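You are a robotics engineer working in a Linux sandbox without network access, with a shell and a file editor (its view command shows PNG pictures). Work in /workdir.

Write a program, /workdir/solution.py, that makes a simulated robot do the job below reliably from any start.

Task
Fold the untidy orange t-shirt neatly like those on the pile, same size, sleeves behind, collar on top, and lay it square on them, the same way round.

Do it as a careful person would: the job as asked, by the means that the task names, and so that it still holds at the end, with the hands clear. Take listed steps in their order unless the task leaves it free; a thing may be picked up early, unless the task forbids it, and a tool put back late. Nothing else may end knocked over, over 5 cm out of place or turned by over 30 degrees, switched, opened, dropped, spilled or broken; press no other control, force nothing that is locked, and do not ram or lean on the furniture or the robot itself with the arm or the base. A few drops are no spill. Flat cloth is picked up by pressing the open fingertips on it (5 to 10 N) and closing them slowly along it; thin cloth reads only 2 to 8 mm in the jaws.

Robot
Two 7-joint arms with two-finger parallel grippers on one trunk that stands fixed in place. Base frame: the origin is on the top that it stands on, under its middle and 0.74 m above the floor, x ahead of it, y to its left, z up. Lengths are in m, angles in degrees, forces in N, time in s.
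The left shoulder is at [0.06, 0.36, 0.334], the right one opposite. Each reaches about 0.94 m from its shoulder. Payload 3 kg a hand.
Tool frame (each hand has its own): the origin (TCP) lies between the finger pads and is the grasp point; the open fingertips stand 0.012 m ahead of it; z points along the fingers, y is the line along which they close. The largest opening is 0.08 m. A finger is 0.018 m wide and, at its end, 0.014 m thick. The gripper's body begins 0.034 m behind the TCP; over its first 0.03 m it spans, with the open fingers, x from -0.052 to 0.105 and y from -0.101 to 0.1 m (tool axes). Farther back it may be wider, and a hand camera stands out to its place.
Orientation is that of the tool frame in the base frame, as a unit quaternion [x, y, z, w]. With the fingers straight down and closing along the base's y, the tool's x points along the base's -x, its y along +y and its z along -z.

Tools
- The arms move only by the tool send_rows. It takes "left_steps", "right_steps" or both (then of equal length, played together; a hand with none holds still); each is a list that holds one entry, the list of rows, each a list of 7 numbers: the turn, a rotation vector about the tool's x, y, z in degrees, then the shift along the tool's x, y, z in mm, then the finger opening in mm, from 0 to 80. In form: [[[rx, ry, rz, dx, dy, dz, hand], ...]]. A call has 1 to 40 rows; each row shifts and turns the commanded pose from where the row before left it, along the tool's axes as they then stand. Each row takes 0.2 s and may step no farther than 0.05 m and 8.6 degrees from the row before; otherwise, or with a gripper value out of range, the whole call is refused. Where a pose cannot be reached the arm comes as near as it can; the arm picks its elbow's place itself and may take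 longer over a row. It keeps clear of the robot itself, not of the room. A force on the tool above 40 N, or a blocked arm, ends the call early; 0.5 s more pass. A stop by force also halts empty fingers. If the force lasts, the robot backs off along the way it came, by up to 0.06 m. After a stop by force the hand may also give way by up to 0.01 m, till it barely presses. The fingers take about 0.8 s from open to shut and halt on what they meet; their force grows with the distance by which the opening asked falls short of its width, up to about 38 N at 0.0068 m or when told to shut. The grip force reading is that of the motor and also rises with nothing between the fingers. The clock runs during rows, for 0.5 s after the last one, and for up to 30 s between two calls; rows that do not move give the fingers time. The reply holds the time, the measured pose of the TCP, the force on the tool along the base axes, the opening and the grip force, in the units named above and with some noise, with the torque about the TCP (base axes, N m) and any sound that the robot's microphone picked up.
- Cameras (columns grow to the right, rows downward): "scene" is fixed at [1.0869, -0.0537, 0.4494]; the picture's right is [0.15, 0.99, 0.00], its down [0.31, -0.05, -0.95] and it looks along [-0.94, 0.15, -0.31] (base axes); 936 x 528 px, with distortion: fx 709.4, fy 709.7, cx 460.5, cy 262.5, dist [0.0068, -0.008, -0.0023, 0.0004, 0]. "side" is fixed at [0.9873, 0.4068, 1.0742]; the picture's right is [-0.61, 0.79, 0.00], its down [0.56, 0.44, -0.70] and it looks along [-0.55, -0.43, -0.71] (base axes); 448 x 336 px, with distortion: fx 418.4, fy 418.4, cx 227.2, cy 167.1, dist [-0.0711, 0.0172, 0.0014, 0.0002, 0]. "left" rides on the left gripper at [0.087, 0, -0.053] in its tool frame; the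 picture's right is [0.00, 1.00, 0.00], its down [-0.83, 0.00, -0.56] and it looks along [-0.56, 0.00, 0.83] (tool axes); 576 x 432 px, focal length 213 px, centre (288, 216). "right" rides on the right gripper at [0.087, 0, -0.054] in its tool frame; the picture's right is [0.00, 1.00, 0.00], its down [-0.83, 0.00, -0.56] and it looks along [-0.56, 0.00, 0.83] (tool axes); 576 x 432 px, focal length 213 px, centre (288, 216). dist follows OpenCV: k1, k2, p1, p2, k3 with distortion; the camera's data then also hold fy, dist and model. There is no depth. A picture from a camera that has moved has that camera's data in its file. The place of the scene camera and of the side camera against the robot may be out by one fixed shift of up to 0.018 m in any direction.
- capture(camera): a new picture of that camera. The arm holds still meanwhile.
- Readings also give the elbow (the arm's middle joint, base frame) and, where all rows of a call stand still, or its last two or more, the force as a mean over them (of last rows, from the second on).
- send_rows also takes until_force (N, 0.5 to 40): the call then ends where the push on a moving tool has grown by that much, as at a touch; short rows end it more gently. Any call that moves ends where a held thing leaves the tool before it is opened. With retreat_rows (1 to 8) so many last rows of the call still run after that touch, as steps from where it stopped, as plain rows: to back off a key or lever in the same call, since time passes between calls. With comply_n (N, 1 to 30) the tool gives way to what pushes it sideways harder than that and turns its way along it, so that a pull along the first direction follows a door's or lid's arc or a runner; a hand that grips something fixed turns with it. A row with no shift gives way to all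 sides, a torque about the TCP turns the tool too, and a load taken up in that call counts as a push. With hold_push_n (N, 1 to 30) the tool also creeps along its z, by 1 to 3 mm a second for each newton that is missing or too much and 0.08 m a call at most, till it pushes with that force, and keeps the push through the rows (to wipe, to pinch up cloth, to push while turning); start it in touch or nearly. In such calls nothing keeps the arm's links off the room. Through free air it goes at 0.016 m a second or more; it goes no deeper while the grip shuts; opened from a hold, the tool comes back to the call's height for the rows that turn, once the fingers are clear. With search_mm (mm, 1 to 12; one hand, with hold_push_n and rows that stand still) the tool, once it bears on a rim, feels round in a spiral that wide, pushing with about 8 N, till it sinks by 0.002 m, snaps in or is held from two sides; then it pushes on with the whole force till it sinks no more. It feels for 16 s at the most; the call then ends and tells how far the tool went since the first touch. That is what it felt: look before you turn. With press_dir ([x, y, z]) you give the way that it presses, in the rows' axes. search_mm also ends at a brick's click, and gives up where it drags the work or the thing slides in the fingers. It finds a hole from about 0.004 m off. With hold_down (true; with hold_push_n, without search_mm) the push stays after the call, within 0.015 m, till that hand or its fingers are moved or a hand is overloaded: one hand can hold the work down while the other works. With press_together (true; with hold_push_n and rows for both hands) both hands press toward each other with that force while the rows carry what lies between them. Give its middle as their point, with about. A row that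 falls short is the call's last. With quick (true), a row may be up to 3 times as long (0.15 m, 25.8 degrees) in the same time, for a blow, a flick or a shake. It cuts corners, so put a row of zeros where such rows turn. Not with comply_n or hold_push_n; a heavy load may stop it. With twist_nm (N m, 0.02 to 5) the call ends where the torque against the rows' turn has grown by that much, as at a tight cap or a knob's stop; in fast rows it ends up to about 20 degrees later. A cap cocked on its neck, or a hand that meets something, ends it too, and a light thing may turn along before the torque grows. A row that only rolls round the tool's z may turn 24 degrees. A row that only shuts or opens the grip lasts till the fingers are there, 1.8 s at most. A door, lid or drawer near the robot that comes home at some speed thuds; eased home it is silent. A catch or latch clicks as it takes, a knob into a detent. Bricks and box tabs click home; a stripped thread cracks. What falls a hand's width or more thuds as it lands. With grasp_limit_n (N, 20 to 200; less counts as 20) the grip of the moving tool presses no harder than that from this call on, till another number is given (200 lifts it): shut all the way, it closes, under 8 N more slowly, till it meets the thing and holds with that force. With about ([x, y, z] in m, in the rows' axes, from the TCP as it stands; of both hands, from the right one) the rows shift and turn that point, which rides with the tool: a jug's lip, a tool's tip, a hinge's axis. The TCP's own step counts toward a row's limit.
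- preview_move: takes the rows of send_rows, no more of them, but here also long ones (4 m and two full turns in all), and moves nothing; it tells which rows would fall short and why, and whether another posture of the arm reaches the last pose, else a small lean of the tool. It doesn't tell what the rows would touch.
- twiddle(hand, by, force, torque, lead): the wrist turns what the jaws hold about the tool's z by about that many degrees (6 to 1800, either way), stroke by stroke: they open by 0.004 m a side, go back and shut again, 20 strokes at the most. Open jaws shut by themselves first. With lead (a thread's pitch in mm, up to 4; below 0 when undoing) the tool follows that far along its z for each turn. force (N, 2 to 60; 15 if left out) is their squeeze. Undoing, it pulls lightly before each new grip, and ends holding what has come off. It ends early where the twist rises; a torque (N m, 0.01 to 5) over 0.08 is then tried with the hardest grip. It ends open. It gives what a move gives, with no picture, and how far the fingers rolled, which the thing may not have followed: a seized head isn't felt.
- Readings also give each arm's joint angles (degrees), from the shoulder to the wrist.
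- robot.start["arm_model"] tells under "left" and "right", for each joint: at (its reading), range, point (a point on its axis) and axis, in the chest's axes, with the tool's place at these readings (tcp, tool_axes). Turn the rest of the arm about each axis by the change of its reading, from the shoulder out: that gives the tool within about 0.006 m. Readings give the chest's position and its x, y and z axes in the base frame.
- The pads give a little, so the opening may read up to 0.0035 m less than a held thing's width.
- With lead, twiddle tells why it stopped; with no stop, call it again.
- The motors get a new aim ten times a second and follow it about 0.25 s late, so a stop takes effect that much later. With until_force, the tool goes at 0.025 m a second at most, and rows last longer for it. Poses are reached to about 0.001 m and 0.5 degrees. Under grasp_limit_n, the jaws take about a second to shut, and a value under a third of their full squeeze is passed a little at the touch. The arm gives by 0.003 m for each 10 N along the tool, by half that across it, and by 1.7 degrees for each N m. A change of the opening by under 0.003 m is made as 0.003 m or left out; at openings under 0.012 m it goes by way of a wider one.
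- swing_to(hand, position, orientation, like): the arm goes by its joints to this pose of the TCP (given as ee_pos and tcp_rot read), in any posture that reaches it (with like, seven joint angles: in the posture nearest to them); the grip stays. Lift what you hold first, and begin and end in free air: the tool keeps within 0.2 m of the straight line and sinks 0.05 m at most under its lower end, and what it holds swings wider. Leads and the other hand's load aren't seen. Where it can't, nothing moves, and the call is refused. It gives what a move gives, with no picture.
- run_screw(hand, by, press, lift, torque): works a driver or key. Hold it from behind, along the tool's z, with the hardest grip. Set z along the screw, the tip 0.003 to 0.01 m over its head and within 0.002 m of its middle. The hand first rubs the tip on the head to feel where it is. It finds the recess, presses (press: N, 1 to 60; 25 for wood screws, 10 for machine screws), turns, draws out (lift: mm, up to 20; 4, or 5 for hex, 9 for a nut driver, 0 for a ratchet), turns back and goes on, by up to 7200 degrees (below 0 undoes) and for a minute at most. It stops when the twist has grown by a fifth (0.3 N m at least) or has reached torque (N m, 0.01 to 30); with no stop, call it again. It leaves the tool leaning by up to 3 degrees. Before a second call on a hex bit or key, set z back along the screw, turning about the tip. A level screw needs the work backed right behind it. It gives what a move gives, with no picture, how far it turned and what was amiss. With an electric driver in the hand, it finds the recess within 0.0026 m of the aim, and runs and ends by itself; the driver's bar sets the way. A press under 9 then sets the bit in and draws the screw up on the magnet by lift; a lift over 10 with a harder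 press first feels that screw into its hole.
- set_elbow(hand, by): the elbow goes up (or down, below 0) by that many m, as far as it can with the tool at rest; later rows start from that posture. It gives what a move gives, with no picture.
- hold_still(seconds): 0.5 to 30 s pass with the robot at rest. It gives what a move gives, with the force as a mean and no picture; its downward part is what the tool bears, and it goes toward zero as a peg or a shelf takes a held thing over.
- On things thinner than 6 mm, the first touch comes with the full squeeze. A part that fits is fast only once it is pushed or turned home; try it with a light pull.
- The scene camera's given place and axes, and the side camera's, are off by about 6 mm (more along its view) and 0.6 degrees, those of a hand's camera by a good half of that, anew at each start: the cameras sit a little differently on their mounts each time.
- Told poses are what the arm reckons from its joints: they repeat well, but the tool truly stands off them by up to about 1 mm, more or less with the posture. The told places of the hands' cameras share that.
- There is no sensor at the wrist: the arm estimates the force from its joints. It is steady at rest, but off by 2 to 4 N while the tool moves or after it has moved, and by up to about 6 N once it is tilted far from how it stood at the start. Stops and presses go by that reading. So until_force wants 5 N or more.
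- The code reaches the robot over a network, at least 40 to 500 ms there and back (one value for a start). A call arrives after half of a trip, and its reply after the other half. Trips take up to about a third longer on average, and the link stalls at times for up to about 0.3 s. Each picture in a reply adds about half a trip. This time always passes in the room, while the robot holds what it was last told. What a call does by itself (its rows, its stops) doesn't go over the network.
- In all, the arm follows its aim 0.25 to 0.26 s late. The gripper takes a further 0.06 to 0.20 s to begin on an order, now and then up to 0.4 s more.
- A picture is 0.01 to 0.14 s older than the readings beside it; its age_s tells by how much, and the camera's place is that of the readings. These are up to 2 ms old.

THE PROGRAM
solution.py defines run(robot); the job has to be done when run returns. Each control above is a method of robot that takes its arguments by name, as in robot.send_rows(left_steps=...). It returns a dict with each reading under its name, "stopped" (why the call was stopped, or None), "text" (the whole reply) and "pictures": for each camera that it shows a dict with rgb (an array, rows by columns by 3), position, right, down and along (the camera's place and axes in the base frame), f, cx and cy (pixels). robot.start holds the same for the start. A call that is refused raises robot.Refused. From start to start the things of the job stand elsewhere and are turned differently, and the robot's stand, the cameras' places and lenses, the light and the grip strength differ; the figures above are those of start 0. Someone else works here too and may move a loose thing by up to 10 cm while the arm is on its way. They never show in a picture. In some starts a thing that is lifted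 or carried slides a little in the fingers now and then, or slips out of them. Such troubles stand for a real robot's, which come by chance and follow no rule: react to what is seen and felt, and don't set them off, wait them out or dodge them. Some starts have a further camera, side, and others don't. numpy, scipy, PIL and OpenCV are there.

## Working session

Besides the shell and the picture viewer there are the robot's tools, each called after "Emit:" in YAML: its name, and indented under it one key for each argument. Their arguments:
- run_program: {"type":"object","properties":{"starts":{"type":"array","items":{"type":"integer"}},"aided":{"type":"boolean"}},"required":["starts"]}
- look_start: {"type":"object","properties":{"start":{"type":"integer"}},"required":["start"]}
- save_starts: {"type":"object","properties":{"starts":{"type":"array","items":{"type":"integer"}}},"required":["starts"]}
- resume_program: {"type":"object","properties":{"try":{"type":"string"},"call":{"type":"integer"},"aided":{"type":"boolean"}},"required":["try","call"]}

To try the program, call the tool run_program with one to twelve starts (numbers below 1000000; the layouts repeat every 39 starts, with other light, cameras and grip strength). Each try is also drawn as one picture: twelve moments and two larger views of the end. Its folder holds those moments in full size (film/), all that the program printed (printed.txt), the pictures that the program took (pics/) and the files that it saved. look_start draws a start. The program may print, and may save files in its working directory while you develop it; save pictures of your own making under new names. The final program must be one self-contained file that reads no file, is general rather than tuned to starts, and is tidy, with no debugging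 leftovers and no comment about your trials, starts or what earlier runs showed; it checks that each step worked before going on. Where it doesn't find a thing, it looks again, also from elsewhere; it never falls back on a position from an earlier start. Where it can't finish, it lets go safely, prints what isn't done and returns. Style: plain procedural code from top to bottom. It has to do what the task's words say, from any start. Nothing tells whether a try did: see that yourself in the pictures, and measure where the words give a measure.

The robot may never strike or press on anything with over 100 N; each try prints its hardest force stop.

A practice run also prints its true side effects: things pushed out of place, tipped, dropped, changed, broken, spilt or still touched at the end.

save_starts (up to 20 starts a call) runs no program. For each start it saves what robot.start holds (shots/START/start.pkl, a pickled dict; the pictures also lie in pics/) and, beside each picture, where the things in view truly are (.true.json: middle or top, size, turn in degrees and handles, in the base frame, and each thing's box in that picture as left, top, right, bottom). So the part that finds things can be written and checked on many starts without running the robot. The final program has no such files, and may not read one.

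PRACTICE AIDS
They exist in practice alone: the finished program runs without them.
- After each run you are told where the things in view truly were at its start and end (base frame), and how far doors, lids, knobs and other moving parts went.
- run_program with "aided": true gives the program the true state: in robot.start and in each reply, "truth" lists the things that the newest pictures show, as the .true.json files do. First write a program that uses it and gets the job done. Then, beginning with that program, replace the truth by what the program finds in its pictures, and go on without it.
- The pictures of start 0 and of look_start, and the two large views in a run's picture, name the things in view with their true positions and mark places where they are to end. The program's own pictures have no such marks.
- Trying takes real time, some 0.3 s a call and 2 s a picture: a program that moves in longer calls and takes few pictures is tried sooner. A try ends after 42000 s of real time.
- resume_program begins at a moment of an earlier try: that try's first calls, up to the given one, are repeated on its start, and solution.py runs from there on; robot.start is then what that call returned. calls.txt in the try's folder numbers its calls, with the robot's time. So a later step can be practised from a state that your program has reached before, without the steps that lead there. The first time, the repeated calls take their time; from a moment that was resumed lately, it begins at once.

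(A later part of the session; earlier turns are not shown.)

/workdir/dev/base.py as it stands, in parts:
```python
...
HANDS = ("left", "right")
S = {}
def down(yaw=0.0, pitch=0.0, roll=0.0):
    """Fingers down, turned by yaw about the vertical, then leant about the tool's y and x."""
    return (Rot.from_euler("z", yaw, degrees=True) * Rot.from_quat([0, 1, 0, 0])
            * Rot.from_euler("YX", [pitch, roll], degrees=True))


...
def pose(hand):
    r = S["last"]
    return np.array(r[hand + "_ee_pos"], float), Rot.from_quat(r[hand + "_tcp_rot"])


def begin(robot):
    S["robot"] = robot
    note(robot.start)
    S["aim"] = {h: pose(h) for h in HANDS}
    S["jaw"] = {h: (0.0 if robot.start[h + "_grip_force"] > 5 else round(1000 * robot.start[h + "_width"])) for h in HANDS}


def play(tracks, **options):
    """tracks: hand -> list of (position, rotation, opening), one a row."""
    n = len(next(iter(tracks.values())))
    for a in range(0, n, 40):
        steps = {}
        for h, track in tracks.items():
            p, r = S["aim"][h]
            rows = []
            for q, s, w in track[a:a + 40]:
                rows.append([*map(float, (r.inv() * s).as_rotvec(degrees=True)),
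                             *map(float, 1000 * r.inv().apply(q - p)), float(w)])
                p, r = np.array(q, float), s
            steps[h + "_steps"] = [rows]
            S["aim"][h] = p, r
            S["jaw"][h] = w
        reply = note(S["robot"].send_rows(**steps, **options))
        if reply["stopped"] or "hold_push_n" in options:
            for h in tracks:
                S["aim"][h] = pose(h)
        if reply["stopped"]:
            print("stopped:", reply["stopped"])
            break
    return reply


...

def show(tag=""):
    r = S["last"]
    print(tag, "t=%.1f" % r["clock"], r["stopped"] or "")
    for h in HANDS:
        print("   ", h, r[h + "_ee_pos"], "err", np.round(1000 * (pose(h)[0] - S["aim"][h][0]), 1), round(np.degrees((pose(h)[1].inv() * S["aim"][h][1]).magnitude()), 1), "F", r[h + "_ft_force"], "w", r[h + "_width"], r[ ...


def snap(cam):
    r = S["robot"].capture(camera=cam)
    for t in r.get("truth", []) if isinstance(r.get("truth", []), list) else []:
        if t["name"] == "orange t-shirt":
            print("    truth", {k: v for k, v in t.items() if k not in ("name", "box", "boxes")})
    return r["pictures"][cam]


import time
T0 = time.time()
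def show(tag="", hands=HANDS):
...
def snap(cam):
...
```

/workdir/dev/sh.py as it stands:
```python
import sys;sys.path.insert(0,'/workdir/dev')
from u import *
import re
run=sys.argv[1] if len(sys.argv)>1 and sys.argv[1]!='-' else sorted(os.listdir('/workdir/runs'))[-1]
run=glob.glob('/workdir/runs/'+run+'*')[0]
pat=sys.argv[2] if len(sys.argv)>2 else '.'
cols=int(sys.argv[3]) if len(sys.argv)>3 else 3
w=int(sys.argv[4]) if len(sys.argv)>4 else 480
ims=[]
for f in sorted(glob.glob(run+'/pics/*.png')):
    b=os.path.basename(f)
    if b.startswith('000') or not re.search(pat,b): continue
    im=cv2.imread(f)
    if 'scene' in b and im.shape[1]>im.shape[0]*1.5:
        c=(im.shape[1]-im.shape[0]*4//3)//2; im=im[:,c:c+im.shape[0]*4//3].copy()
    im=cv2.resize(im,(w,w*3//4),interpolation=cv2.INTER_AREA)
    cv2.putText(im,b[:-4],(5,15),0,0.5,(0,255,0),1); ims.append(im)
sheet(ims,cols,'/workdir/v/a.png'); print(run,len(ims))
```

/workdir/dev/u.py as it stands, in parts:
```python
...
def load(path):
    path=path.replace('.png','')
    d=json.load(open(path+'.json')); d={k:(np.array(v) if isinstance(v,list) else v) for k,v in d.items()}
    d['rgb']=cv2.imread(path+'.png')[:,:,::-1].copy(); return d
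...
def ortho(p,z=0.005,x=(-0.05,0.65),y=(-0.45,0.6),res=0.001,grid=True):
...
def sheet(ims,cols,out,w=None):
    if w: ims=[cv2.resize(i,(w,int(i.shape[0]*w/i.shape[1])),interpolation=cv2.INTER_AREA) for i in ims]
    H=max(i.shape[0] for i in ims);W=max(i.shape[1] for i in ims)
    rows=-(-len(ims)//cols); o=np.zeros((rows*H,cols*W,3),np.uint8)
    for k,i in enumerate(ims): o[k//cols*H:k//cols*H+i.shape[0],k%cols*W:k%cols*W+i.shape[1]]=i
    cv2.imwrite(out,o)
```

View /workdir/v/a.png

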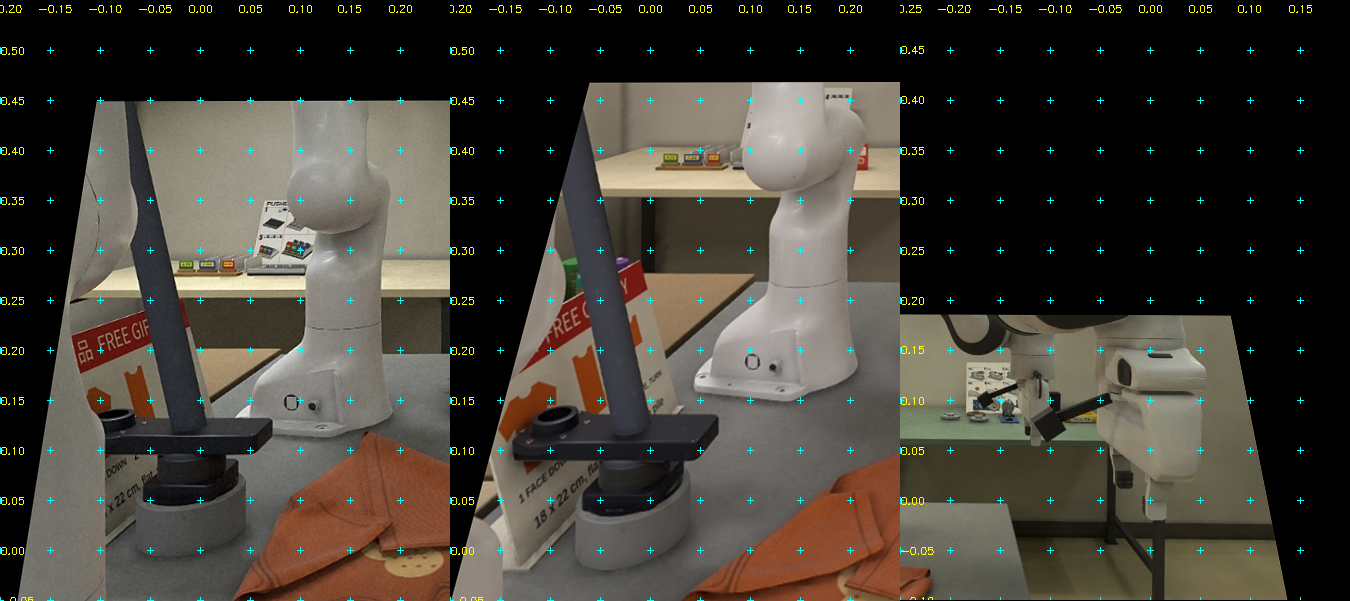

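```bash
cd /workdir; python3 - <<'EOF'
import pickle,re
ids={tuple(pickle.load(open(f'shots/{i}/start.pkl','rb'))['pictures']['scene']['position'].round(3).tolist()):i for i in range(40)}
s=open('dev/base.py').read()
a=s.index('def show(tag=""):'); b=s.index('import time')
s=s[:a]+s[b:]
s=s.replace('''        if reply["stopped"] or "hold_push_n" in options:
            for h in tracks:
                S["aim"][h] = pose(h)''','''        for h in tracks:
            if reply["stopped"] or "hold_push_n" in options or h + " hand out of reach" in reply["text"]:
                S["aim"][h] = pose(h)''')
s+='''

IDS = %r


def print(*a):
    with open("log.txt", "a") as f:
        f.write(" ".join(map(str, a)) + "\\n")


def start_id(robot):
    p = robot.start["pictures"].get("scene") or robot.capture(camera="scene")["pictures"]["scene"]
    return IDS.get(tuple(np.round(p["position"], 3).tolist()))


def truth(reply, name="orange t-shirt"):
    return max((t for t in reply["truth"] if t["name"] == name), key=lambda t: t["centre"][2])


def unit(v):
    return np.array(v, float) / np.linalg.norm(v)


def leant(yaw, dx=0.0, dy=0.0):
    """Fingers down at this yaw, with the wrist leaning by dx degrees toward +x and dy toward +y."""
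    return Rot.from_rotvec([-dy, dx, 0], degrees=True) * down(yaw)


def path(step=0.04, turn=8.0, options={}, **ways):
    """ways: hand=[(position, rotation, opening), ...]; steps may be a list, one a leg."""
    tracks = {h: [] for h in ways}
    at = {h: (*S["aim"][h], S["jaw"][h]) for h in ways}
    for k in range(len(next(iter(ways.values())))):
        st = step[k] if isinstance(step, (list, tuple)) else step
        legs, n = {}, 1
        for h in ways:
            p, r, w0 = at[h]
            q, s, w = ways[h][k]
            at[h] = q, s, w = p if q is None else np.array(q, float), r if s is None else s, w0 if w is None else w
            v = (r.inv() * s).as_rotvec()
            legs[h] = p, q, r, v, w
            n = max(n, int(np.ceil(np.linalg.norm(q - p) / st - 1e-6)), int(np.ceil(np.degrees(np.linalg.norm(v)) / turn)))
        for h, (p, q, r, v, w) in legs.items():
            tracks[h] += [(p + t * (q - p), r * Rot.from_rotvec(t * v), w) for t in np.arange(1, n + 1) / n]
    return play(tracks, **options)
''' % ids
open('dev/base.py','w').write(s)
EOF
cat > dev/p1.py <<'EOF'

def run(robot):
    begin(robot)
    k = start_id(robot)
    # yaw mode, H1 offset (u, n), opening, H2 offset (u, n), opening, press mode, close rows
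    V = {0: ("n", (.015, .032), 30, (-.018, .005), 40, "hold", (22, 14, 0)),
         1: ("n", (.015, .018), 30, (-.012, .005), 40, "fix", (22, 14, 0)),
         4: ("u", (.032, .015), 30, (-.012, .005), 40, "fix", (22, 14, 0)),
         10: ("u", (.018, .015), 30, (-.018, .005), 50, "hold", (22, 14, 0)),
         11: ("n", (.015, .026), 22, (-.018, .005), 40, "fix", (0,)),
         12: ("n", (.015, .010), 36, (-.025, .005), 50, "fix", (15, 0)),
         14: ("n", (.015, .026), 22, (-.012, .005), 40, "hold", (0,)),
         15: ("n", (.015, .018), 30, (-.018, .005), 40, "fix", (15, 0)),
         18: ("u", (.026, .015), 22, (-.012, .005), 40, "fix", (0,)),
         22: ("n", (.020, .018), 30, (-.018, .005), 40, "hold", (15, 0)),
         28: ("n", (.015, .018), 30, (-.018, .005), 40, "fix", (15, 0)),
         34: ("u", (.012, .015), 36, (-.012, .005), 40, "fix", (15, 0))}[k]
    print(k, V)
    mode, o1, w1, o2, w2, press, shut = V
    c = np.array(truth(robot.start)["own_corners"])[:, :2]
    u = unit(c[1] - c[0]); n = np.array([u[1], -u[0]])
    a = np.degrees(np.arctan2(n[1], n[0]))
    g1 = c[0] + o1[0] * u + o1[1] * n
    g2 = c[1] + o2[0] * u + o2[1] * n
    yr, yl = (90, -90) if mode == "n" else (0, 0)
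    rad = np.linalg.norm(g2 - [0.06, 0.36])
    tilt = np.degrees(np.arcsin(np.clip((0.29 - rad) / 0.207 / 0.7, 0, 0.6)))
    print("rad", rad, "tilt", tilt)
    Rr, Rl = down(a + yr), down(a + yl, tilt)
    zl = 0.0135 + (0.012 * np.cos(np.radians(tilt)) + 0.009 * np.sin(np.radians(tilt)) - 0.012)
    path(right=[([*g1, 0.12], Rr, w1), ([*g1, 0.045], Rr, w1)], left=[([*g2, 0.12], Rl, w2), ([*g2, 0.045], Rl, w2)])
    show("above")
    if press == "fix":
        path(step=[0.012, 0.004], right=[([*g1, 0.021], Rr, w1), ([*g1, 0.014], Rr, w1)], left=[([*g2, 0.019], Rl, w2), ([*g2, zl - 0.003], Rl, w2)])
        show("down")
        snap("left"); snap("right")
        play({h: [(*S["aim"][h], w) for w in shut] for h in HANDS})
    else:
        path(step=[0.012], right=[([*g1, 0.019], Rr, w1)], left=[([*g2, zl + 0.002], Rl, w2)])
        show("down")
        snap("left"); snap("right")
        play({h: [(*S["aim"][h], w) for w in (S["jaw"][h],) * 4 + shut] for h in HANDS}, hold_push_n=7)
    show("shut")
    snap("left"); snap("right")
    d = np.linalg.norm(g2 - g1) / 2
    path(step=[0.02, 0.04], right=[([*(g1 + 0.02 * n), 0.06], None, 0), ([0.40, -d, 0.28], down(yr), 0)],
         left=[([*(g2 + 0.02 * n), 0.06], None, 0), ([0.40, d, 0.28], down(yl), 0)])
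    show("half")
    snap("scene")
    both = lambda pts, **kw: path(right=[([x, -d, z], leant(yr, fx, fy), w) for x, z, fx, fy, w in pts], left=[([x, d, z], leant(yl, fx, -fy), w) for x, z, fx, fy, w in pts], **kw)
    both([(0.44, 0.52, 0, 0, 0), (0.60, 0.52, 0, 0, 0)])
    show("hang")
    snap("scene"); snap("side"); snap("left"); snap("right")
    both([(0.61, 0.10, 0, 0, 0), (0.53, 0.05, 0, 0, 0), (0.35, 0.04, 0, 0, 0)], step=[0.045, 0.03, 0.03])
    show("mid")
    snap("scene")
    fx, fy = (15, 10) if mode == "n" else (35, 0)
    both([(0.14, 0.03, fx, fy, 0), (0.12, 0.022, fx, fy, 0), (0.12, 0.022, fx, fy, 30)], step=[0.03, 0.01, 0.01])
    show("laid")
    snap("left"); snap("right")
    both([(0.12, 0.07, fx + 10, fy, 30)])
    path(right=[([0.4, -0.3, 0.3], down(0, 34), 80), ([0.4, -0.35, 0.3], down(0, 34), 80)], left=[([0.4, 0.2, 0.3], down(0, 34), 80), ([0.45, 0.0, 0.33], down(0, 34), 80)])
    show("look")
    snap("left"); snap("scene")
EOF
cat dev/base.py dev/p1.py > solution.py
```

```text
(no output)
```

Emit:
run_program:
  starts: [0,1,4,10,11,12,14,15,18,22,28,34]
  aided: true

```text
start 0: the program ran to its end; ended at 29 s after 23 calls; force stops 1, the hardest at 40 N; side effects: none; picture: runs/006_start0/film.png
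truly, at the start (base frame, m): orange t-shirt middle [0.304, -0.005, 0.006], its own corners (two of the hem, then the upper outer ends) [[0.279, -0.062, 0.013], [0.243, 0.258, 0.013], [0.282, -0.024, 0.017], [0.384, -0.023, 0.021]], the middle of its top edge [0.242, -0.182, 0.002], 60% lying open; folded orange t-shirt middle [0.323, 0.432, 0.052], turned 90.0 degrees; folded orange t-shirt middle [0.31, 0.433, 0.031], turned 91.0 degrees; folded orange t-shirt middle [0.319, 0.43, 0.01], turned 89.0 degrees
truly, at the end (base frame, m): orange t-shirt middle [0.382, 0.132, 0.005], its own corners (two of the hem, then the upper outer ends) [[0.38, 0.041, 0.022], [0.099, 0.148, 0.006], [0.462, 0.134, 0.001], [0.549, 0.258, -0.056]], the middle of its top edge [0.522, 0.01, 0.008], 45% lying open

start 1: the program ran to its end; ended at 36 s after 23 calls; force stops 0; side effects: none; picture: runs/006_start1/film.png
truly, at the start (base frame, m): orange t-shirt middle [0.314, -0.012, 0.006], its own corners (two of the hem, then the upper outer ends) [[0.293, -0.071, 0.013], [0.231, 0.245, 0.013], [0.293, -0.032, 0.017], [0.395, -0.023, 0.021]], the middle of its top edge [0.266, -0.193, 0.002], 60% lying open; folded orange t-shirt middle [0.323, 0.432, 0.052], turned 90.0 degrees; folded orange t-shirt middle [0.31, 0.433, 0.031], turned 91.0 degrees; folded orange t-shirt middle [0.319, 0.43, 0.01], turned 89.0 degrees
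truly, at the end (base frame, m): orange t-shirt middle [0.324, 0.004, 0.004], its own corners (two of the hem, then the upper outer ends) [[0.106, -0.161, 0.008], [0.094, 0.152, 0.01], [0.446, 0.211, 0.005], [0.448, -0.169, 0.027]], the middle of its top edge [0.52, 0.013, 0.002], 94% lying open

start 4: the program ran to its end; ended at 34 s after 23 calls; force stops 0; side effects: none; picture: runs/006_start4/film.png
truly, at the start (base frame, m): orange t-shirt middle [0.321, -0.04, 0.006], its own corners (two of the hem, then the upper outer ends) [[0.3, -0.099, 0.013], [0.237, 0.217, 0.013], [0.3, -0.061, 0.017], [0.402, -0.051, 0.021]], the middle of its top edge [0.274, -0.222, 0.002], 60% lying open; folded orange t-shirt middle [0.323, 0.432, 0.052], turned 90.0 degrees; folded orange t-shirt middle [0.31, 0.433, 0.031], turned 91.0 degrees; folded orange t-shirt middle [0.319, 0.43, 0.01], turned 89.0 degrees
truly, at the end (base frame, m): orange t-shirt middle [0.298, -0.02, 0.004], its own corners (two of the hem, then the upper outer ends) [[0.358, -0.025, 0.016], [0.109, 0.132, 0.027], [0.075, -0.141, 0.012], [0.556, -0.071, -0.019]], the middle of its top edge [0.332, -0.197, 0.002], 80% lying open

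start 10: the program ran to its end; ended at 33 s after 23 calls; force stops 0; side effects: none; picture: runs/006_start10/film.png
truly, at the start (base frame, m): orange t-shirt middle [0.331, -0.025, 0.006], its own corners (two of the hem, then the upper outer ends) [[0.305, -0.082, 0.013], [0.272, 0.238, 0.013], [0.309, -0.043, 0.017], [0.411, -0.043, 0.021]], the middle of its top edge [0.268, -0.201, 0.002], 60% lying open; folded orange t-shirt middle [0.323, 0.432, 0.052], turned 90.0 degrees; folded orange t-shirt middle [0.31, 0.433, 0.031], turned 91.0 degrees; folded orange t-shirt middle [0.319, 0.43, 0.01], turned 89.0 degrees
truly, at the end (base frame, m): orange t-shirt middle [0.247, -0.057, 0.007], its own corners (two of the hem, then the upper outer ends) [[0.086, -0.139, 0.01], [0.101, 0.16, 0.021], [0.079, -0.126, 0.003], [0.441, -0.131, 0.013]], the middle of its top edge [0.343, -0.178, 0.002], 51% lying open

start 11: the program ran to its end; ended at 33 s after 23 calls; force stops 0; side effects: none; picture: runs/006_start11/film.png
truly, at the start (base frame, m): orange t-shirt middle [0.312, -0.024, 0.006], its own corners (two of the hem, then the upper outer ends) [[0.28, -0.078, 0.013], [0.28, 0.244, 0.013], [0.288, -0.04, 0.017], [0.39, -0.051, 0.021]], the middle of its top edge [0.23, -0.193, 0.002], 60% lying open; folded orange t-shirt middle [0.323, 0.432, 0.052], turned 90.0 degrees; folded orange t-shirt middle [0.31, 0.433, 0.031], turned 91.0 degrees; folded orange t-shirt middle [0.319, 0.43, 0.01], turned 89.0 degrees
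truly, at the end (base frame, m): orange t-shirt middle [0.315, 0.001, 0.004], its own corners (two of the hem, then the upper outer ends) [[0.1, -0.164, 0.004], [0.088, 0.152, 0.01], [0.436, 0.181, 0.001], [0.435, -0.151, 0.028]], the middle of its top edge [0.512, 0.008, 0.002], 92% lying open

start 12: the program ran to its end; ended at 41 s after 23 calls; force stops 1, the hardest at 40 N; side effects: none; picture: runs/006_start12/film.png
truly, at the start (base frame, m): orange t-shirt middle [0.293, -0.032, 0.006], its own corners (two of the hem, then the upper outer ends) [[0.268, -0.089, 0.013], [0.231, 0.231, 0.013], [0.271, -0.051, 0.017], [0.374, -0.049, 0.021]], the middle of its top edge [0.232, -0.209, 0.002], 61% lying open; folded orange t-shirt middle [0.323, 0.432, 0.052], turned 90.0 degrees; folded orange t-shirt middle [0.31, 0.433, 0.031], turned 91.0 degrees; folded orange t-shirt middle [0.319, 0.43, 0.01], turned 89.0 degrees
truly, at the end (base frame, m): orange t-shirt middle [0.312, 0.007, 0.004], its own corners (two of the hem, then the upper outer ends) [[0.092, -0.154, 0.01], [0.087, 0.153, 0.012], [0.417, 0.234, 0.011], [0.437, -0.169, 0.027]], the middle of its top edge [0.511, 0.013, 0.002], 96% lying open

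start 14: the program ran to its end; ended at 35 s after 23 calls; force stops 0; side effects: none; picture: runs/006_start14/film.png
truly, at the start (base frame, m): orange t-shirt middle [0.312, -0.024, 0.006], its own corners (two of the hem, then the upper outer ends) [[0.279, -0.076, 0.013], [0.291, 0.245, 0.013], [0.288, -0.039, 0.017], [0.389, -0.053, 0.021]], the middle of its top edge [0.225, -0.189, 0.002], 60% lying open; folded orange t-shirt middle [0.323, 0.432, 0.052], turned 90.0 degrees; folded orange t-shirt middle [0.31, 0.433, 0.031], turned 91.0 degrees; folded orange t-shirt middle [0.319, 0.43, 0.01], turned 89.0 degrees
truly, at the end (base frame, m): orange t-shirt middle [0.315, 0.0, 0.003], its own corners (two of the hem, then the upper outer ends) [[0.098, -0.164, 0.008], [0.086, 0.156, 0.007], [0.439, 0.186, 0.001], [0.433, -0.152, 0.026]], the middle of its top edge [0.513, 0.004, 0.002], 93% lying open

start 15: the program ran to its end; ended at 34 s after 23 calls; force stops 0; side effects: none; picture: runs/006_start15/film.png
truly, at the start (base frame, m): orange t-shirt middle [0.281, -0.043, 0.006], its own corners (two of the hem, then the upper outer ends) [[0.267, -0.103, 0.013], [0.174, 0.205, 0.013], [0.263, -0.065, 0.017], [0.363, -0.046, 0.021]], the middle of its top edge [0.252, -0.228, 0.002], 60% lying open; folded orange t-shirt middle [0.323, 0.432, 0.052], turned 90.0 degrees; folded orange t-shirt middle [0.31, 0.433, 0.031], turned 91.0 degrees; folded orange t-shirt middle [0.319, 0.43, 0.01], turned 89.0 degrees
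truly, at the end (base frame, m): orange t-shirt middle [0.315, 0.002, 0.003], its own corners (two of the hem, then the upper outer ends) [[0.101, -0.162, 0.006], [0.099, 0.153, 0.011], [0.416, 0.238, 0.006], [0.433, -0.152, 0.026]], the middle of its top edge [0.513, 0.005, 0.002], 93% lying open

start 18: the program ran to its end; ended at 29 s after 23 calls; force stops 1, the hardest at 40 N; side effects: none; picture: runs/006_start18/film.png
truly, at the start (base frame, m): orange t-shirt middle [0.305, -0.117, 0.006], its own corners (two of the hem, then the upper outer ends) [[0.292, -0.178, 0.013], [0.187, 0.126, 0.013], [0.287, -0.14, 0.017], [0.387, -0.117, 0.021]], the middle of its top edge [0.283, -0.303, 0.002], 60% lying open; folded orange t-shirt middle [0.323, 0.332, 0.052], turned 90.0 degrees; folded orange t-shirt middle [0.31, 0.333, 0.031], turned 91.0 degrees
truly, at the end (base frame, m): orange t-shirt middle [0.395, 0.137, 0.004], its own corners (two of the hem, then the upper outer ends) [[0.393, 0.173, 0.021], [0.109, 0.142, 0.017], [0.461, 0.196, 0.005], [0.544, -0.017, -0.067]], the middle of its top edge [0.544, 0.2, -0.013], 46% lying open

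start 22: the program ran to its end; ended at 36 s after 23 calls; force stops 1, the hardest at 40 N; side effects: none; picture: runs/006_start22/film.png
truly, at the start (base frame, m): orange t-shirt middle [0.275, -0.073, 0.006], its own corners (two of the hem, then the upper outer ends) [[0.265, -0.134, 0.013], [0.148, 0.166, 0.013], [0.258, -0.096, 0.017], [0.357, -0.069, 0.021]], the middle of its top edge [0.261, -0.26, 0.002], 60% lying open; folded orange t-shirt middle [0.323, 0.382, 0.052], turned 90.0 degrees; folded orange t-shirt middle [0.31, 0.383, 0.031], turned 91.0 degrees; folded orange t-shirt middle [0.319, 0.38, 0.01], turned 89.0 degrees
truly, at the end (base frame, m): orange t-shirt middle [0.319, 0.002, 0.004], its own corners (two of the hem, then the upper outer ends) [[0.107, -0.165, 0.002], [0.099, 0.147, 0.015], [0.445, 0.186, 0.006], [0.444, -0.167, 0.025]], the middle of its top edge [0.514, 0.016, 0.003], 90% lying open

start 28: the program ran to its end; ended at 36 s after 23 calls; force stops 1, the hardest at 40 N; side effects: none; picture: runs/006_start28/film.png
truly, at the start (base frame, m): orange t-shirt middle [0.249, -0.083, 0.006], its own corners (two of the hem, then the upper outer ends) [[0.215, -0.134, 0.013], [0.235, 0.187, 0.013], [0.224, -0.097, 0.017], [0.326, -0.114, 0.021]], the middle of its top edge [0.158, -0.246, 0.002], 60% lying open
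truly, at the end (base frame, m): orange t-shirt middle [0.309, 0.006, 0.004], its own corners (two of the hem, then the upper outer ends) [[0.096, -0.16, 0.002], [0.083, 0.152, 0.006], [0.427, 0.209, 0.005], [0.437, -0.167, 0.025]], the middle of its top edge [0.506, 0.02, 0.002], 91% lying open

start 34: the program ran to its end; ended at 28 s after 23 calls; force stops 1, the hardest at 40 N; side effects: none; picture: runs/006_start34/film.png
truly, at the start (base frame, m): orange t-shirt middle [0.28, -0.05, 0.006], its own corners (two of the hem, then the upper outer ends) [[0.253, -0.105, 0.013], [0.228, 0.215, 0.013], [0.257, -0.067, 0.017], [0.36, -0.07, 0.021]], the middle of its top edge [0.212, -0.224, 0.002], 60% lying open; folded orange t-shirt middle [0.323, 0.432, 0.052], turned 90.0 degrees; folded orange t-shirt middle [0.31, 0.433, 0.031], turned 91.0 degrees; folded orange t-shirt middle [0.319, 0.43, 0.01], turned 89.0 degrees
truly, at the end (base frame, m): orange t-shirt middle [0.329, -0.014, 0.003], its own corners (two of the hem, then the upper outer ends) [[0.093, -0.161, 0.01], [0.109, 0.158, 0.005], [0.457, 0.156, 0.026], [0.453, -0.173, 0.017]], the middle of its top edge [0.528, -0.026, 0.002], 95% lying open
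```

```bash
cd /workdir; for d in runs/006_*; do echo $d; head -1 $d/log.txt; grep -A2 "^shut" $d/log.txt | cut -c1-140;  grep "text:\|stopped" $d/log.txt | cut -c1-250; grep "^look" $d/log.txt; done
```

```text
runs/006_start0
0 ('n', (0.015, 0.032), 30, (-0.018, 0.005), 40, 'hold', (22, 14, 0))
shut t=6.7 real=175 stopped in row 4 (left hand): the force on the tool passed its limit at 40 N (the readings are from after the stop); the
    left [0.2493, 0.2426, 0.015] err [0. 0. 0.] 0.0 F [-0.6, 0.0, -0.2] w 0.04 0.1 [23, 13, 10, 167, -53, 29, 3]
    right [0.3096, -0.0431, 0.0178] err [0. 0. 0.] 0.0 F [1.1, -1.1, 0.9] w 0.0296 0.3 [40, 22, 7, 152, -23, 7, -27]
stopped: stopped in row 4 (left hand): the force on the tool passed its limit at 40 N (the readings are from after the stop); the commanded pose is now the measured one
shut t=6.7 real=175 stopped in row 4 (left hand): the force on the tool passed its limit at 40 N (the readings are from after the stop); the commanded pose is now the measured one
    text: ['stops so far: 1, the hardest at 40 N', 'stopped in row 4 (left hand): the force on the tool passed its limit at 40 N (the readings are from after the stop); the commanded pose is now the measured one']
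    text: ['stops so far: 1, the hardest at 40 N']
    text: ['stops so far: 1, the hardest at 40 N']
    text: ['stops so far: 1, the hardest at 40 N']
    text: ['stops so far: 1, the hardest at 40 N']
    text: ['stops so far: 1, the hardest at 40 N']
look t=28.4 real=980 
runs/006_start1
1 ('n', (0.015, 0.018), 30, (-0.012, 0.005), 40, 'fix', (22, 14, 0))
shut t=12.3 real=598 
    left [0.2379, 0.2335, 0.015] err [-0.3 -0.7  1.6] 0.2 F [0.5, 0.0, 3.4] w 0.0035 8.5 [21, 14, 16, 166, -46, 33, 5]
    right [0.3085, -0.0518, 0.0169] err [0.7 1.  2.9] 0.3 F [-0.2, 1.0, 7.3] w 0.0035 4.9 [38, 22, 8, 153, -26, 6, -31]
look t=35.5 real=1302 
runs/006_start10
10 ('u', (0.018, 0.015), 30, (-0.018, 0.005), 50, 'hold', (22, 14, 0))
shut t=8.6 real=354 
    left [0.2802, 0.2205, 0.0178] err [0. 0. 0.] 0.0 F [1.3, -1.2, 9.7] w 0.0039 21.8 [10, 13, 22, 170, 19, 7, 18]
    right [0.3184, -0.0607, 0.0171] err [0. 0. 0.] 0.0 F [0.3, 1.5, 7.0] w 0.0022 22.0 [40, 22, 5, 153, -20, 5, 59]
look t=31.9 real=1190 
runs/006_start11
11 ('n', (0.015, 0.026), 22, (-0.018, 0.005), 40, 'fix', (0,))
shut t=11.3 real=484 
    left [0.2854, 0.2257, 0.0138] err [ 0.4 -0.3  1.8] 0.3 F [2.1, -0.3, 9.0] w 0.003 34.9 [66, 17, -32, 171, -20, 1, -35]
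    right [0.3063, -0.0616, 0.0163] err [0.3 1.4 2.3] 0.4 F [1.0, 0.6, 10.6] w 0.004 4.8 [42, 21, 4, 155, -18, 4, -26]
look t=33.1 real=1148 
runs/006_start12
12 ('n', (0.015, 0.01), 36, (-0.025, 0.005), 50, 'fix', (15, 0))
shut t=13.6 real=603 
    left [0.2385, 0.207, 0.0148] err [ 0.  -0.1  0. ] 0.2 F [-0.3, -3.1, 0.6] w 0.0051 2.6 [22, 14, 16, 166, -51, 25, 5]
    right [0.2769, -0.0724, 0.0167] err [ 0.1  0.1 -0.1] 0.3 F [-1.0, -0.6, 3.9] w 0.0071 2.7 [37, 20, 6, 157, -42, 3, -12]
stopped: stopped in row 5 (left hand): the force on the tool passed its limit at 40 N (the readings are from after the stop); the commanded pose is now the measured one
down t=5.9 real=106 stopped in row 5 (left hand): the force on the tool passed its limit at 40 N (the readings are from after the stop); the commanded pose is now the measured one
    text: ['stops so far: 1, the hardest at 40 N', 'stopped in row 5 (left hand): the force on the tool passed its limit at 40 N (the readings are from after the stop); the commanded pose is now the measured one']
    text: ['stops so far: 1, the hardest at 40 N']
    text: ['stops so far: 1, the hardest at 40 N']
    text: ['stops so far: 1, the hardest at 40 N']
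    text: ['stops so far: 1, the hardest at 40 N']
    text: ['stops so far: 1, the hardest at 40 N']
    text: ['stops so far: 1, the hardest at 40 N']
look t=39.7 real=1363 
runs/006_start14
14 ('n', (0.015, 0.026), 22, (-0.012, 0.005), 40, 'hold', (0,))
shut t=12.3 real=536 
    left [0.2958, 0.2329, 0.0136] err [0. 0. 0.] 0.0 F [0.0, 0.9, 6.3] w 0.0031 36.0 [60, 17, -29, 172, -16, -2, -44]
    right [0.3057, -0.0614, 0.0166] err [0. 0. 0.] 0.0 F [1.2, -1.1, 7.0] w 0.0031 9.0 [43, 21, 4, 155, -18, 4, -24]
look t=34.5 real=1220 
runs/006_start15
15 ('n', (0.015, 0.018), 30, (-0.018, 0.005), 40, 'fix', (15, 0))
shut t=12.2 real=603 
    left [0.184, 0.1894, 0.0151] err [0.  0.2 1.6] 0.2 F [-0.5, -0.7, 7.9] w 0.003 29.1 [32, 16, 21, 164, -28, 37, 8]
    right [0.2801, -0.0825, 0.0164] err [0.2 0.9 2.4] 0.3 F [-0.9, 0.3, 7.3] w 0.0046 7.0 [44, 19, 1, 159, -28, 1, -34]
look t=33.4 real=1279 
runs/006_start18
18 ('u', (0.026, 0.015), 22, (-0.012, 0.005), 40, 'fix', (0,))
shut t=6.7 real=192 stopped in row 1 (left hand): the force on the tool passed its limit at 40 N (the readings are from after the stop); the
    left [0.1971, 0.1149, 0.0166] err [0. 0. 0.] 0.0 F [-0.7, -1.7, 3.4] w 0.04 0.1 [37, 18, 28, 171, 30, -8, 53]
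    right [0.2977, -0.1475, 0.0184] err [0. 0. 0.] 0.0 F [-0.2, 1.1, 4.3] w 0.0025 0.9 [37, 17, -3, 165, -30, -3, 45]
stopped: stopped in row 1 (left hand): the force on the tool passed its limit at 40 N (the readings are from after the stop); the commanded pose is now the measured one
shut t=6.7 real=192 stopped in row 1 (left hand): the force on the tool passed its limit at 40 N (the readings are from after the stop); the commanded pose is now the measured one
    text: ['stops so far: 1, the hardest at 40 N', 'stopped in row 1 (left hand): the force on the tool passed its limit at 40 N (the readings are from after the stop); the commanded pose is now the measured one']
    text: ['stops so far: 1, the hardest at 40 N']
    text: ['stops so far: 1, the hardest at 40 N']
    text: ['stops so far: 1, the hardest at 40 N']
    text: ['stops so far: 1, the hardest at 40 N']
    text: ['stops so far: 1, the hardest at 40 N']
look t=28.7 real=998 
runs/006_start22
22 ('n', (0.02, 0.018), 30, (-0.018, 0.005), 40, 'hold', (15, 0))
shut t=9.1 real=330 stopped in row 6 (left hand): the force on the tool passed its limit at 40 N (the readings are from after the stop); the
    left [0.159, 0.1526, 0.0152] err [0. 0. 0.] 0.0 F [1.3, -1.1, 1.0] w 0.0029 35.8 [42, 14, 18, 167, -18, 25, 10]
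    right [0.2748, -0.1079, 0.0173] err [0. 0. 0.] 0.0 F [-0.6, 0.9, 2.7] w 0.0023 36.4 [45, 18, -2, 164, -23, -2, -44]
stopped: stopped in row 6 (left hand): the force on the tool passed its limit at 40 N (the readings are from after the stop); the commanded pose is now the measured one
shut t=9.1 real=330 stopped in row 6 (left hand): the force on the tool passed its limit at 40 N (the readings are from after the stop); the commanded pose is now the measured one
    text: ['stops so far: 1, the hardest at 40 N', 'stopped in row 6 (left hand): the force on the tool passed its limit at 40 N (the readings are from after the stop); the commanded pose is now the measured one']
    text: ['stops so far: 1, the hardest at 40 N']
    text: ['stops so far: 1, the hardest at 40 N']
    text: ['stops so far: 1, the hardest at 40 N']
    text: ['stops so far: 1, the hardest at 40 N']
    text: ['stops so far: 1, the hardest at 40 N']
look t=35.0 real=1171 
runs/006_start28
28 ('n', (0.015, 0.018), 30, (-0.018, 0.005), 40, 'fix', (15, 0))
shut t=13.4 real=532 
    left [0.2385, 0.1678, 0.014] err [ 0.  -0.2  0.1] 0.0 F [0.4, 1.3, 0.4] w 0.0032 27.0 [76, 15, -26, 171, -16, 3, -27]
    right [0.2335, -0.1196, 0.0176] err [-0.3  0.   0.4] 0.3 F [1.0, 0.4, 5.8] w 0.0058 4.0 [40, 18, -2, 162, -75, -1, 26]
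stopped: stopped in row 5 (left hand): the force on the tool passed its limit at 40 N (the readings are from after the stop); the commanded pose is now the measured one
down t=6.6 real=90 stopped in row 5 (left hand): the force on the tool passed its limit at 40 N (the readings are from after the stop); the commanded pose is now the measured one
    text: ['stops so far: 1, the hardest at 40 N', 'stopped in row 5 (left hand): the force on the tool passed its limit at 40 N (the readings are from after the stop); the commanded pose is now the measured one']
    text: ['stops so far: 1, the hardest at 40 N']
    text: ['stops so far: 1, the hardest at 40 N']
    text: ['stops so far: 1, the hardest at 40 N']
    text: ['stops so far: 1, the hardest at 40 N']
    text: ['stops so far: 1, the hardest at 40 N']
    text: ['stops so far: 1, the hardest at 40 N']
look t=35.5 real=1212 
runs/006_start34
34 ('u', (0.012, 0.015), 36, (-0.012, 0.005), 40, 'fix', (15, 0))
shut t=6.5 real=198 stopped in row 1 (left hand): the force on the tool passed its limit at 40 N (the readings are from after the stop); the
    left [0.2375, 0.2021, 0.0181] err [0. 0. 0.] 0.0 F [0.9, -0.2, 1.9] w 0.0392 0.9 [24, 12, 16, 168, 41, 20, 3]
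    right [0.2677, -0.0908, 0.0176] err [0. 0. 0.] 0.0 F [-0.3, 1.2, 2.7] w 0.0162 0.7 [-77, -25, 146, 155, 76, 14, -9]
stopped: stopped in row 1 (left hand): the force on the tool passed its limit at 40 N (the readings are from after the stop); the commanded pose is now the measured one
shut t=6.5 real=198 stopped in row 1 (left hand): the force on the tool passed its limit at 40 N (the readings are from after the stop); the commanded pose is now the measured one
    text: ['stops so far: 1, the hardest at 40 N', 'stopped in row 1 (left hand): the force on the tool passed its limit at 40 N (the readings are from after the stop); the commanded pose is now the measured one']
    text: ['stops so far: 1, the hardest at 40 N']
    text: ['stops so far: 1, the hardest at 40 N']
    text: ['stops so far: 1, the hardest at 40 N']
    text: ['stops so far: 1, the hardest at 40 N']
    text: ['stops so far: 1, the hardest at 40 N']
look t=28.3 real=949 
runs/006_start4
4 ('u', (0.032, 0.015), 30, (-0.012, 0.005), 40, 'fix', (22, 14, 0))
shut t=12.1 real=625 
    left [0.2473, 0.2052, 0.0181] err [ 3.1 -1.   5.2] 1.2 F [2.4, -0.2, 5.2] w 0.0047 5.2 [13, 13, 25, 169, 41, 16, 8]
    right [0.3091, -0.063, 0.0186] err [0.6 1.7 4.6] 0.6 F [0.5, 2.5, 4.7] w 0.002 20.9 [38, 21, 7, 154, -25, 5, 57]
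look t=33.4 real=1294 
```

```bash
cd /workdir; cat > dev/top.py <<'EOF'
import sys;sys.path.insert(0,'/workdir/dev')
from u import *
# top.py run cam index cols res [x0 x1 y0 y1 z]
run,cam,idx,cols,res=sys.argv[1],sys.argv[2],int(sys.argv[3]),int(sys.argv[4]),float(sys.argv[5])
b=list(map(float,sys.argv[6:])) or [0.03,0.6,-0.3,0.3,0.005]
ims=[]
for d in sorted(glob.glob(f'/workdir/runs/{run}_*'),key=lambda s:int(s.split('start')[-1].split('_')[0])):
    fs=sorted(glob.glob(d+f'/pics/*_{cam}.png'))
    try: f=fs[idx]
    except IndexError: continue
    im=ortho(load(f),b[4],b[0:2],b[2:4],res); cv2.putText(im,d.split('start')[-1],(30,40),0,0.8,(0,255,0),2); ims.append(im)
sheet(ims,cols,'/workdir/v/a.png')
EOF
python3 dev/sh.py 006_start15 . 4 400; cp v/a.png v/b.png; python3 dev/top.py 006 left -1 4 0.0015; cut -c1-200 runs/006_start15/log.txt | grep -v truth
```

```text
/workdir/runs/006_start15 14
15 ('n', (0.015, 0.018), 30, (-0.018, 0.005), 40, 'fix', (15, 0))
rad 0.2110483076620007 tilt 33.01579416981395
above t=3.8 real=18 
    left [0.184, 0.1894, 0.0456] err [0.  0.2 0.6] 0.4 F [-0.8, -1.8, 0.8] w 0.04 0.1 [31, 8, 25, 166, -19, 41, 1]
    right [0.2792, -0.0831, 0.0456] err [-0.7  0.3  0.6] 0.2 F [-1.2, 0.2, 3.0] w 0.03 0.1 [34, 12, 12, 162, -22, 7, -39]
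down t=5.5 real=99 
    left [0.1838, 0.1899, 0.0152] err [-0.2  0.7  1.7] 0.1 F [-0.7, 0.0, 7.4] w 0.04 0.0 [32, 16, 21, 164, -28, 37, 8]
    right [0.2802, -0.0829, 0.0165] err [0.3 0.5 2.5] 0.2 F [-2.1, 0.1, 8.4] w 0.03 0.1 [43, 19, 2, 160, -28, 1, -34]
shut t=12.2 real=603 
    left [0.184, 0.1894, 0.0151] err [0.  0.2 1.6] 0.2 F [-0.5, -0.7, 7.9] w 0.003 29.1 [32, 16, 21, 164, -28, 37, 8]
    right [0.2801, -0.0825, 0.0164] err [0.2 0.9 2.4] 0.3 F [-0.9, 0.3, 7.3] w 0.0046 7.0 [44, 19, 1, 159, -28, 1, -34]
half t=15.5 real=794 
    left [0.4004, 0.1455, 0.2808] err [0.4 1.  0.8] 0.2 F [-0.2, 0.2, -0.9] w 0.003 29.4 [28, -22, 4, 149, 2, 52, -59]
    right [0.3997, -0.1446, 0.2809] err [-0.3 -0.1  0.9] 0.1 F [-1.1, 1.2, 0.5] w 0.0043 6.7 [17, -22, 16, 149, 8, 52, -64]
hang t=18.7 real=922 
    left [0.6002, 0.1459, 0.5204] err [0.2 1.4 0.4] 0.2 F [-1.5, -0.1, 0.4] w 0.003 29.2 [23, 5, -1, 84, 0, 91, -68]
    right [0.6005, -0.1447, 0.5209] err [ 0.5 -0.2  0.9] 0.3 F [-0.4, 0.8, 1.9] w 0.0043 6.2 [13, 5, 10, 84, -1, 91, -68]
mid t=24.3 real=1113 
    left [0.3499, 0.1448, 0.0404] err [-0.1  0.3  0.4] 0.2 F [1.3, -1.4, 1.2] w 0.003 28.8 [36, 14, 0, 161, -2, 6, -52]
    right [0.3504, -0.1439, 0.0408] err [0.4 0.6 0.8] 0.1 F [1.6, 2.2, 2.0] w 0.0043 6.7 [28, 14, 6, 161, -13, 6, -44]
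laid t=27.9 real=1230 
    left [0.1196, 0.1449, 0.0226] err [-0.4  0.4  0.6] 0.3 F [-0.2, 0.4, 0.8] w 0.03 0.0 [44, 10, 28, 173, 29, 13, -46]
    right [0.1202, -0.1445, 0.0225] err [0.2 0.  0.5] 0.5 F [-0.6, 1.4, 5.1] w 0.03 0.0 [35, 11, 35, 174, 18, 12, -38]
look t=33.4 real=1279 
    left [0.4496, 0.0001, 0.3307] err [-0.4  0.1  0.7] 0.4 F [1.6, 0.5, 0.5] w 0.0797 0.1 [16, 15, 22, 99, 15, 94, 36]
    right [0.4004, -0.3494, 0.3002] err [0.4 0.6 0.2] 0.1 F [-0.4, 0.3, 2.6] w 0.0799 0.0 [-23, -13, 24, 135, 4, 91, -3]
```

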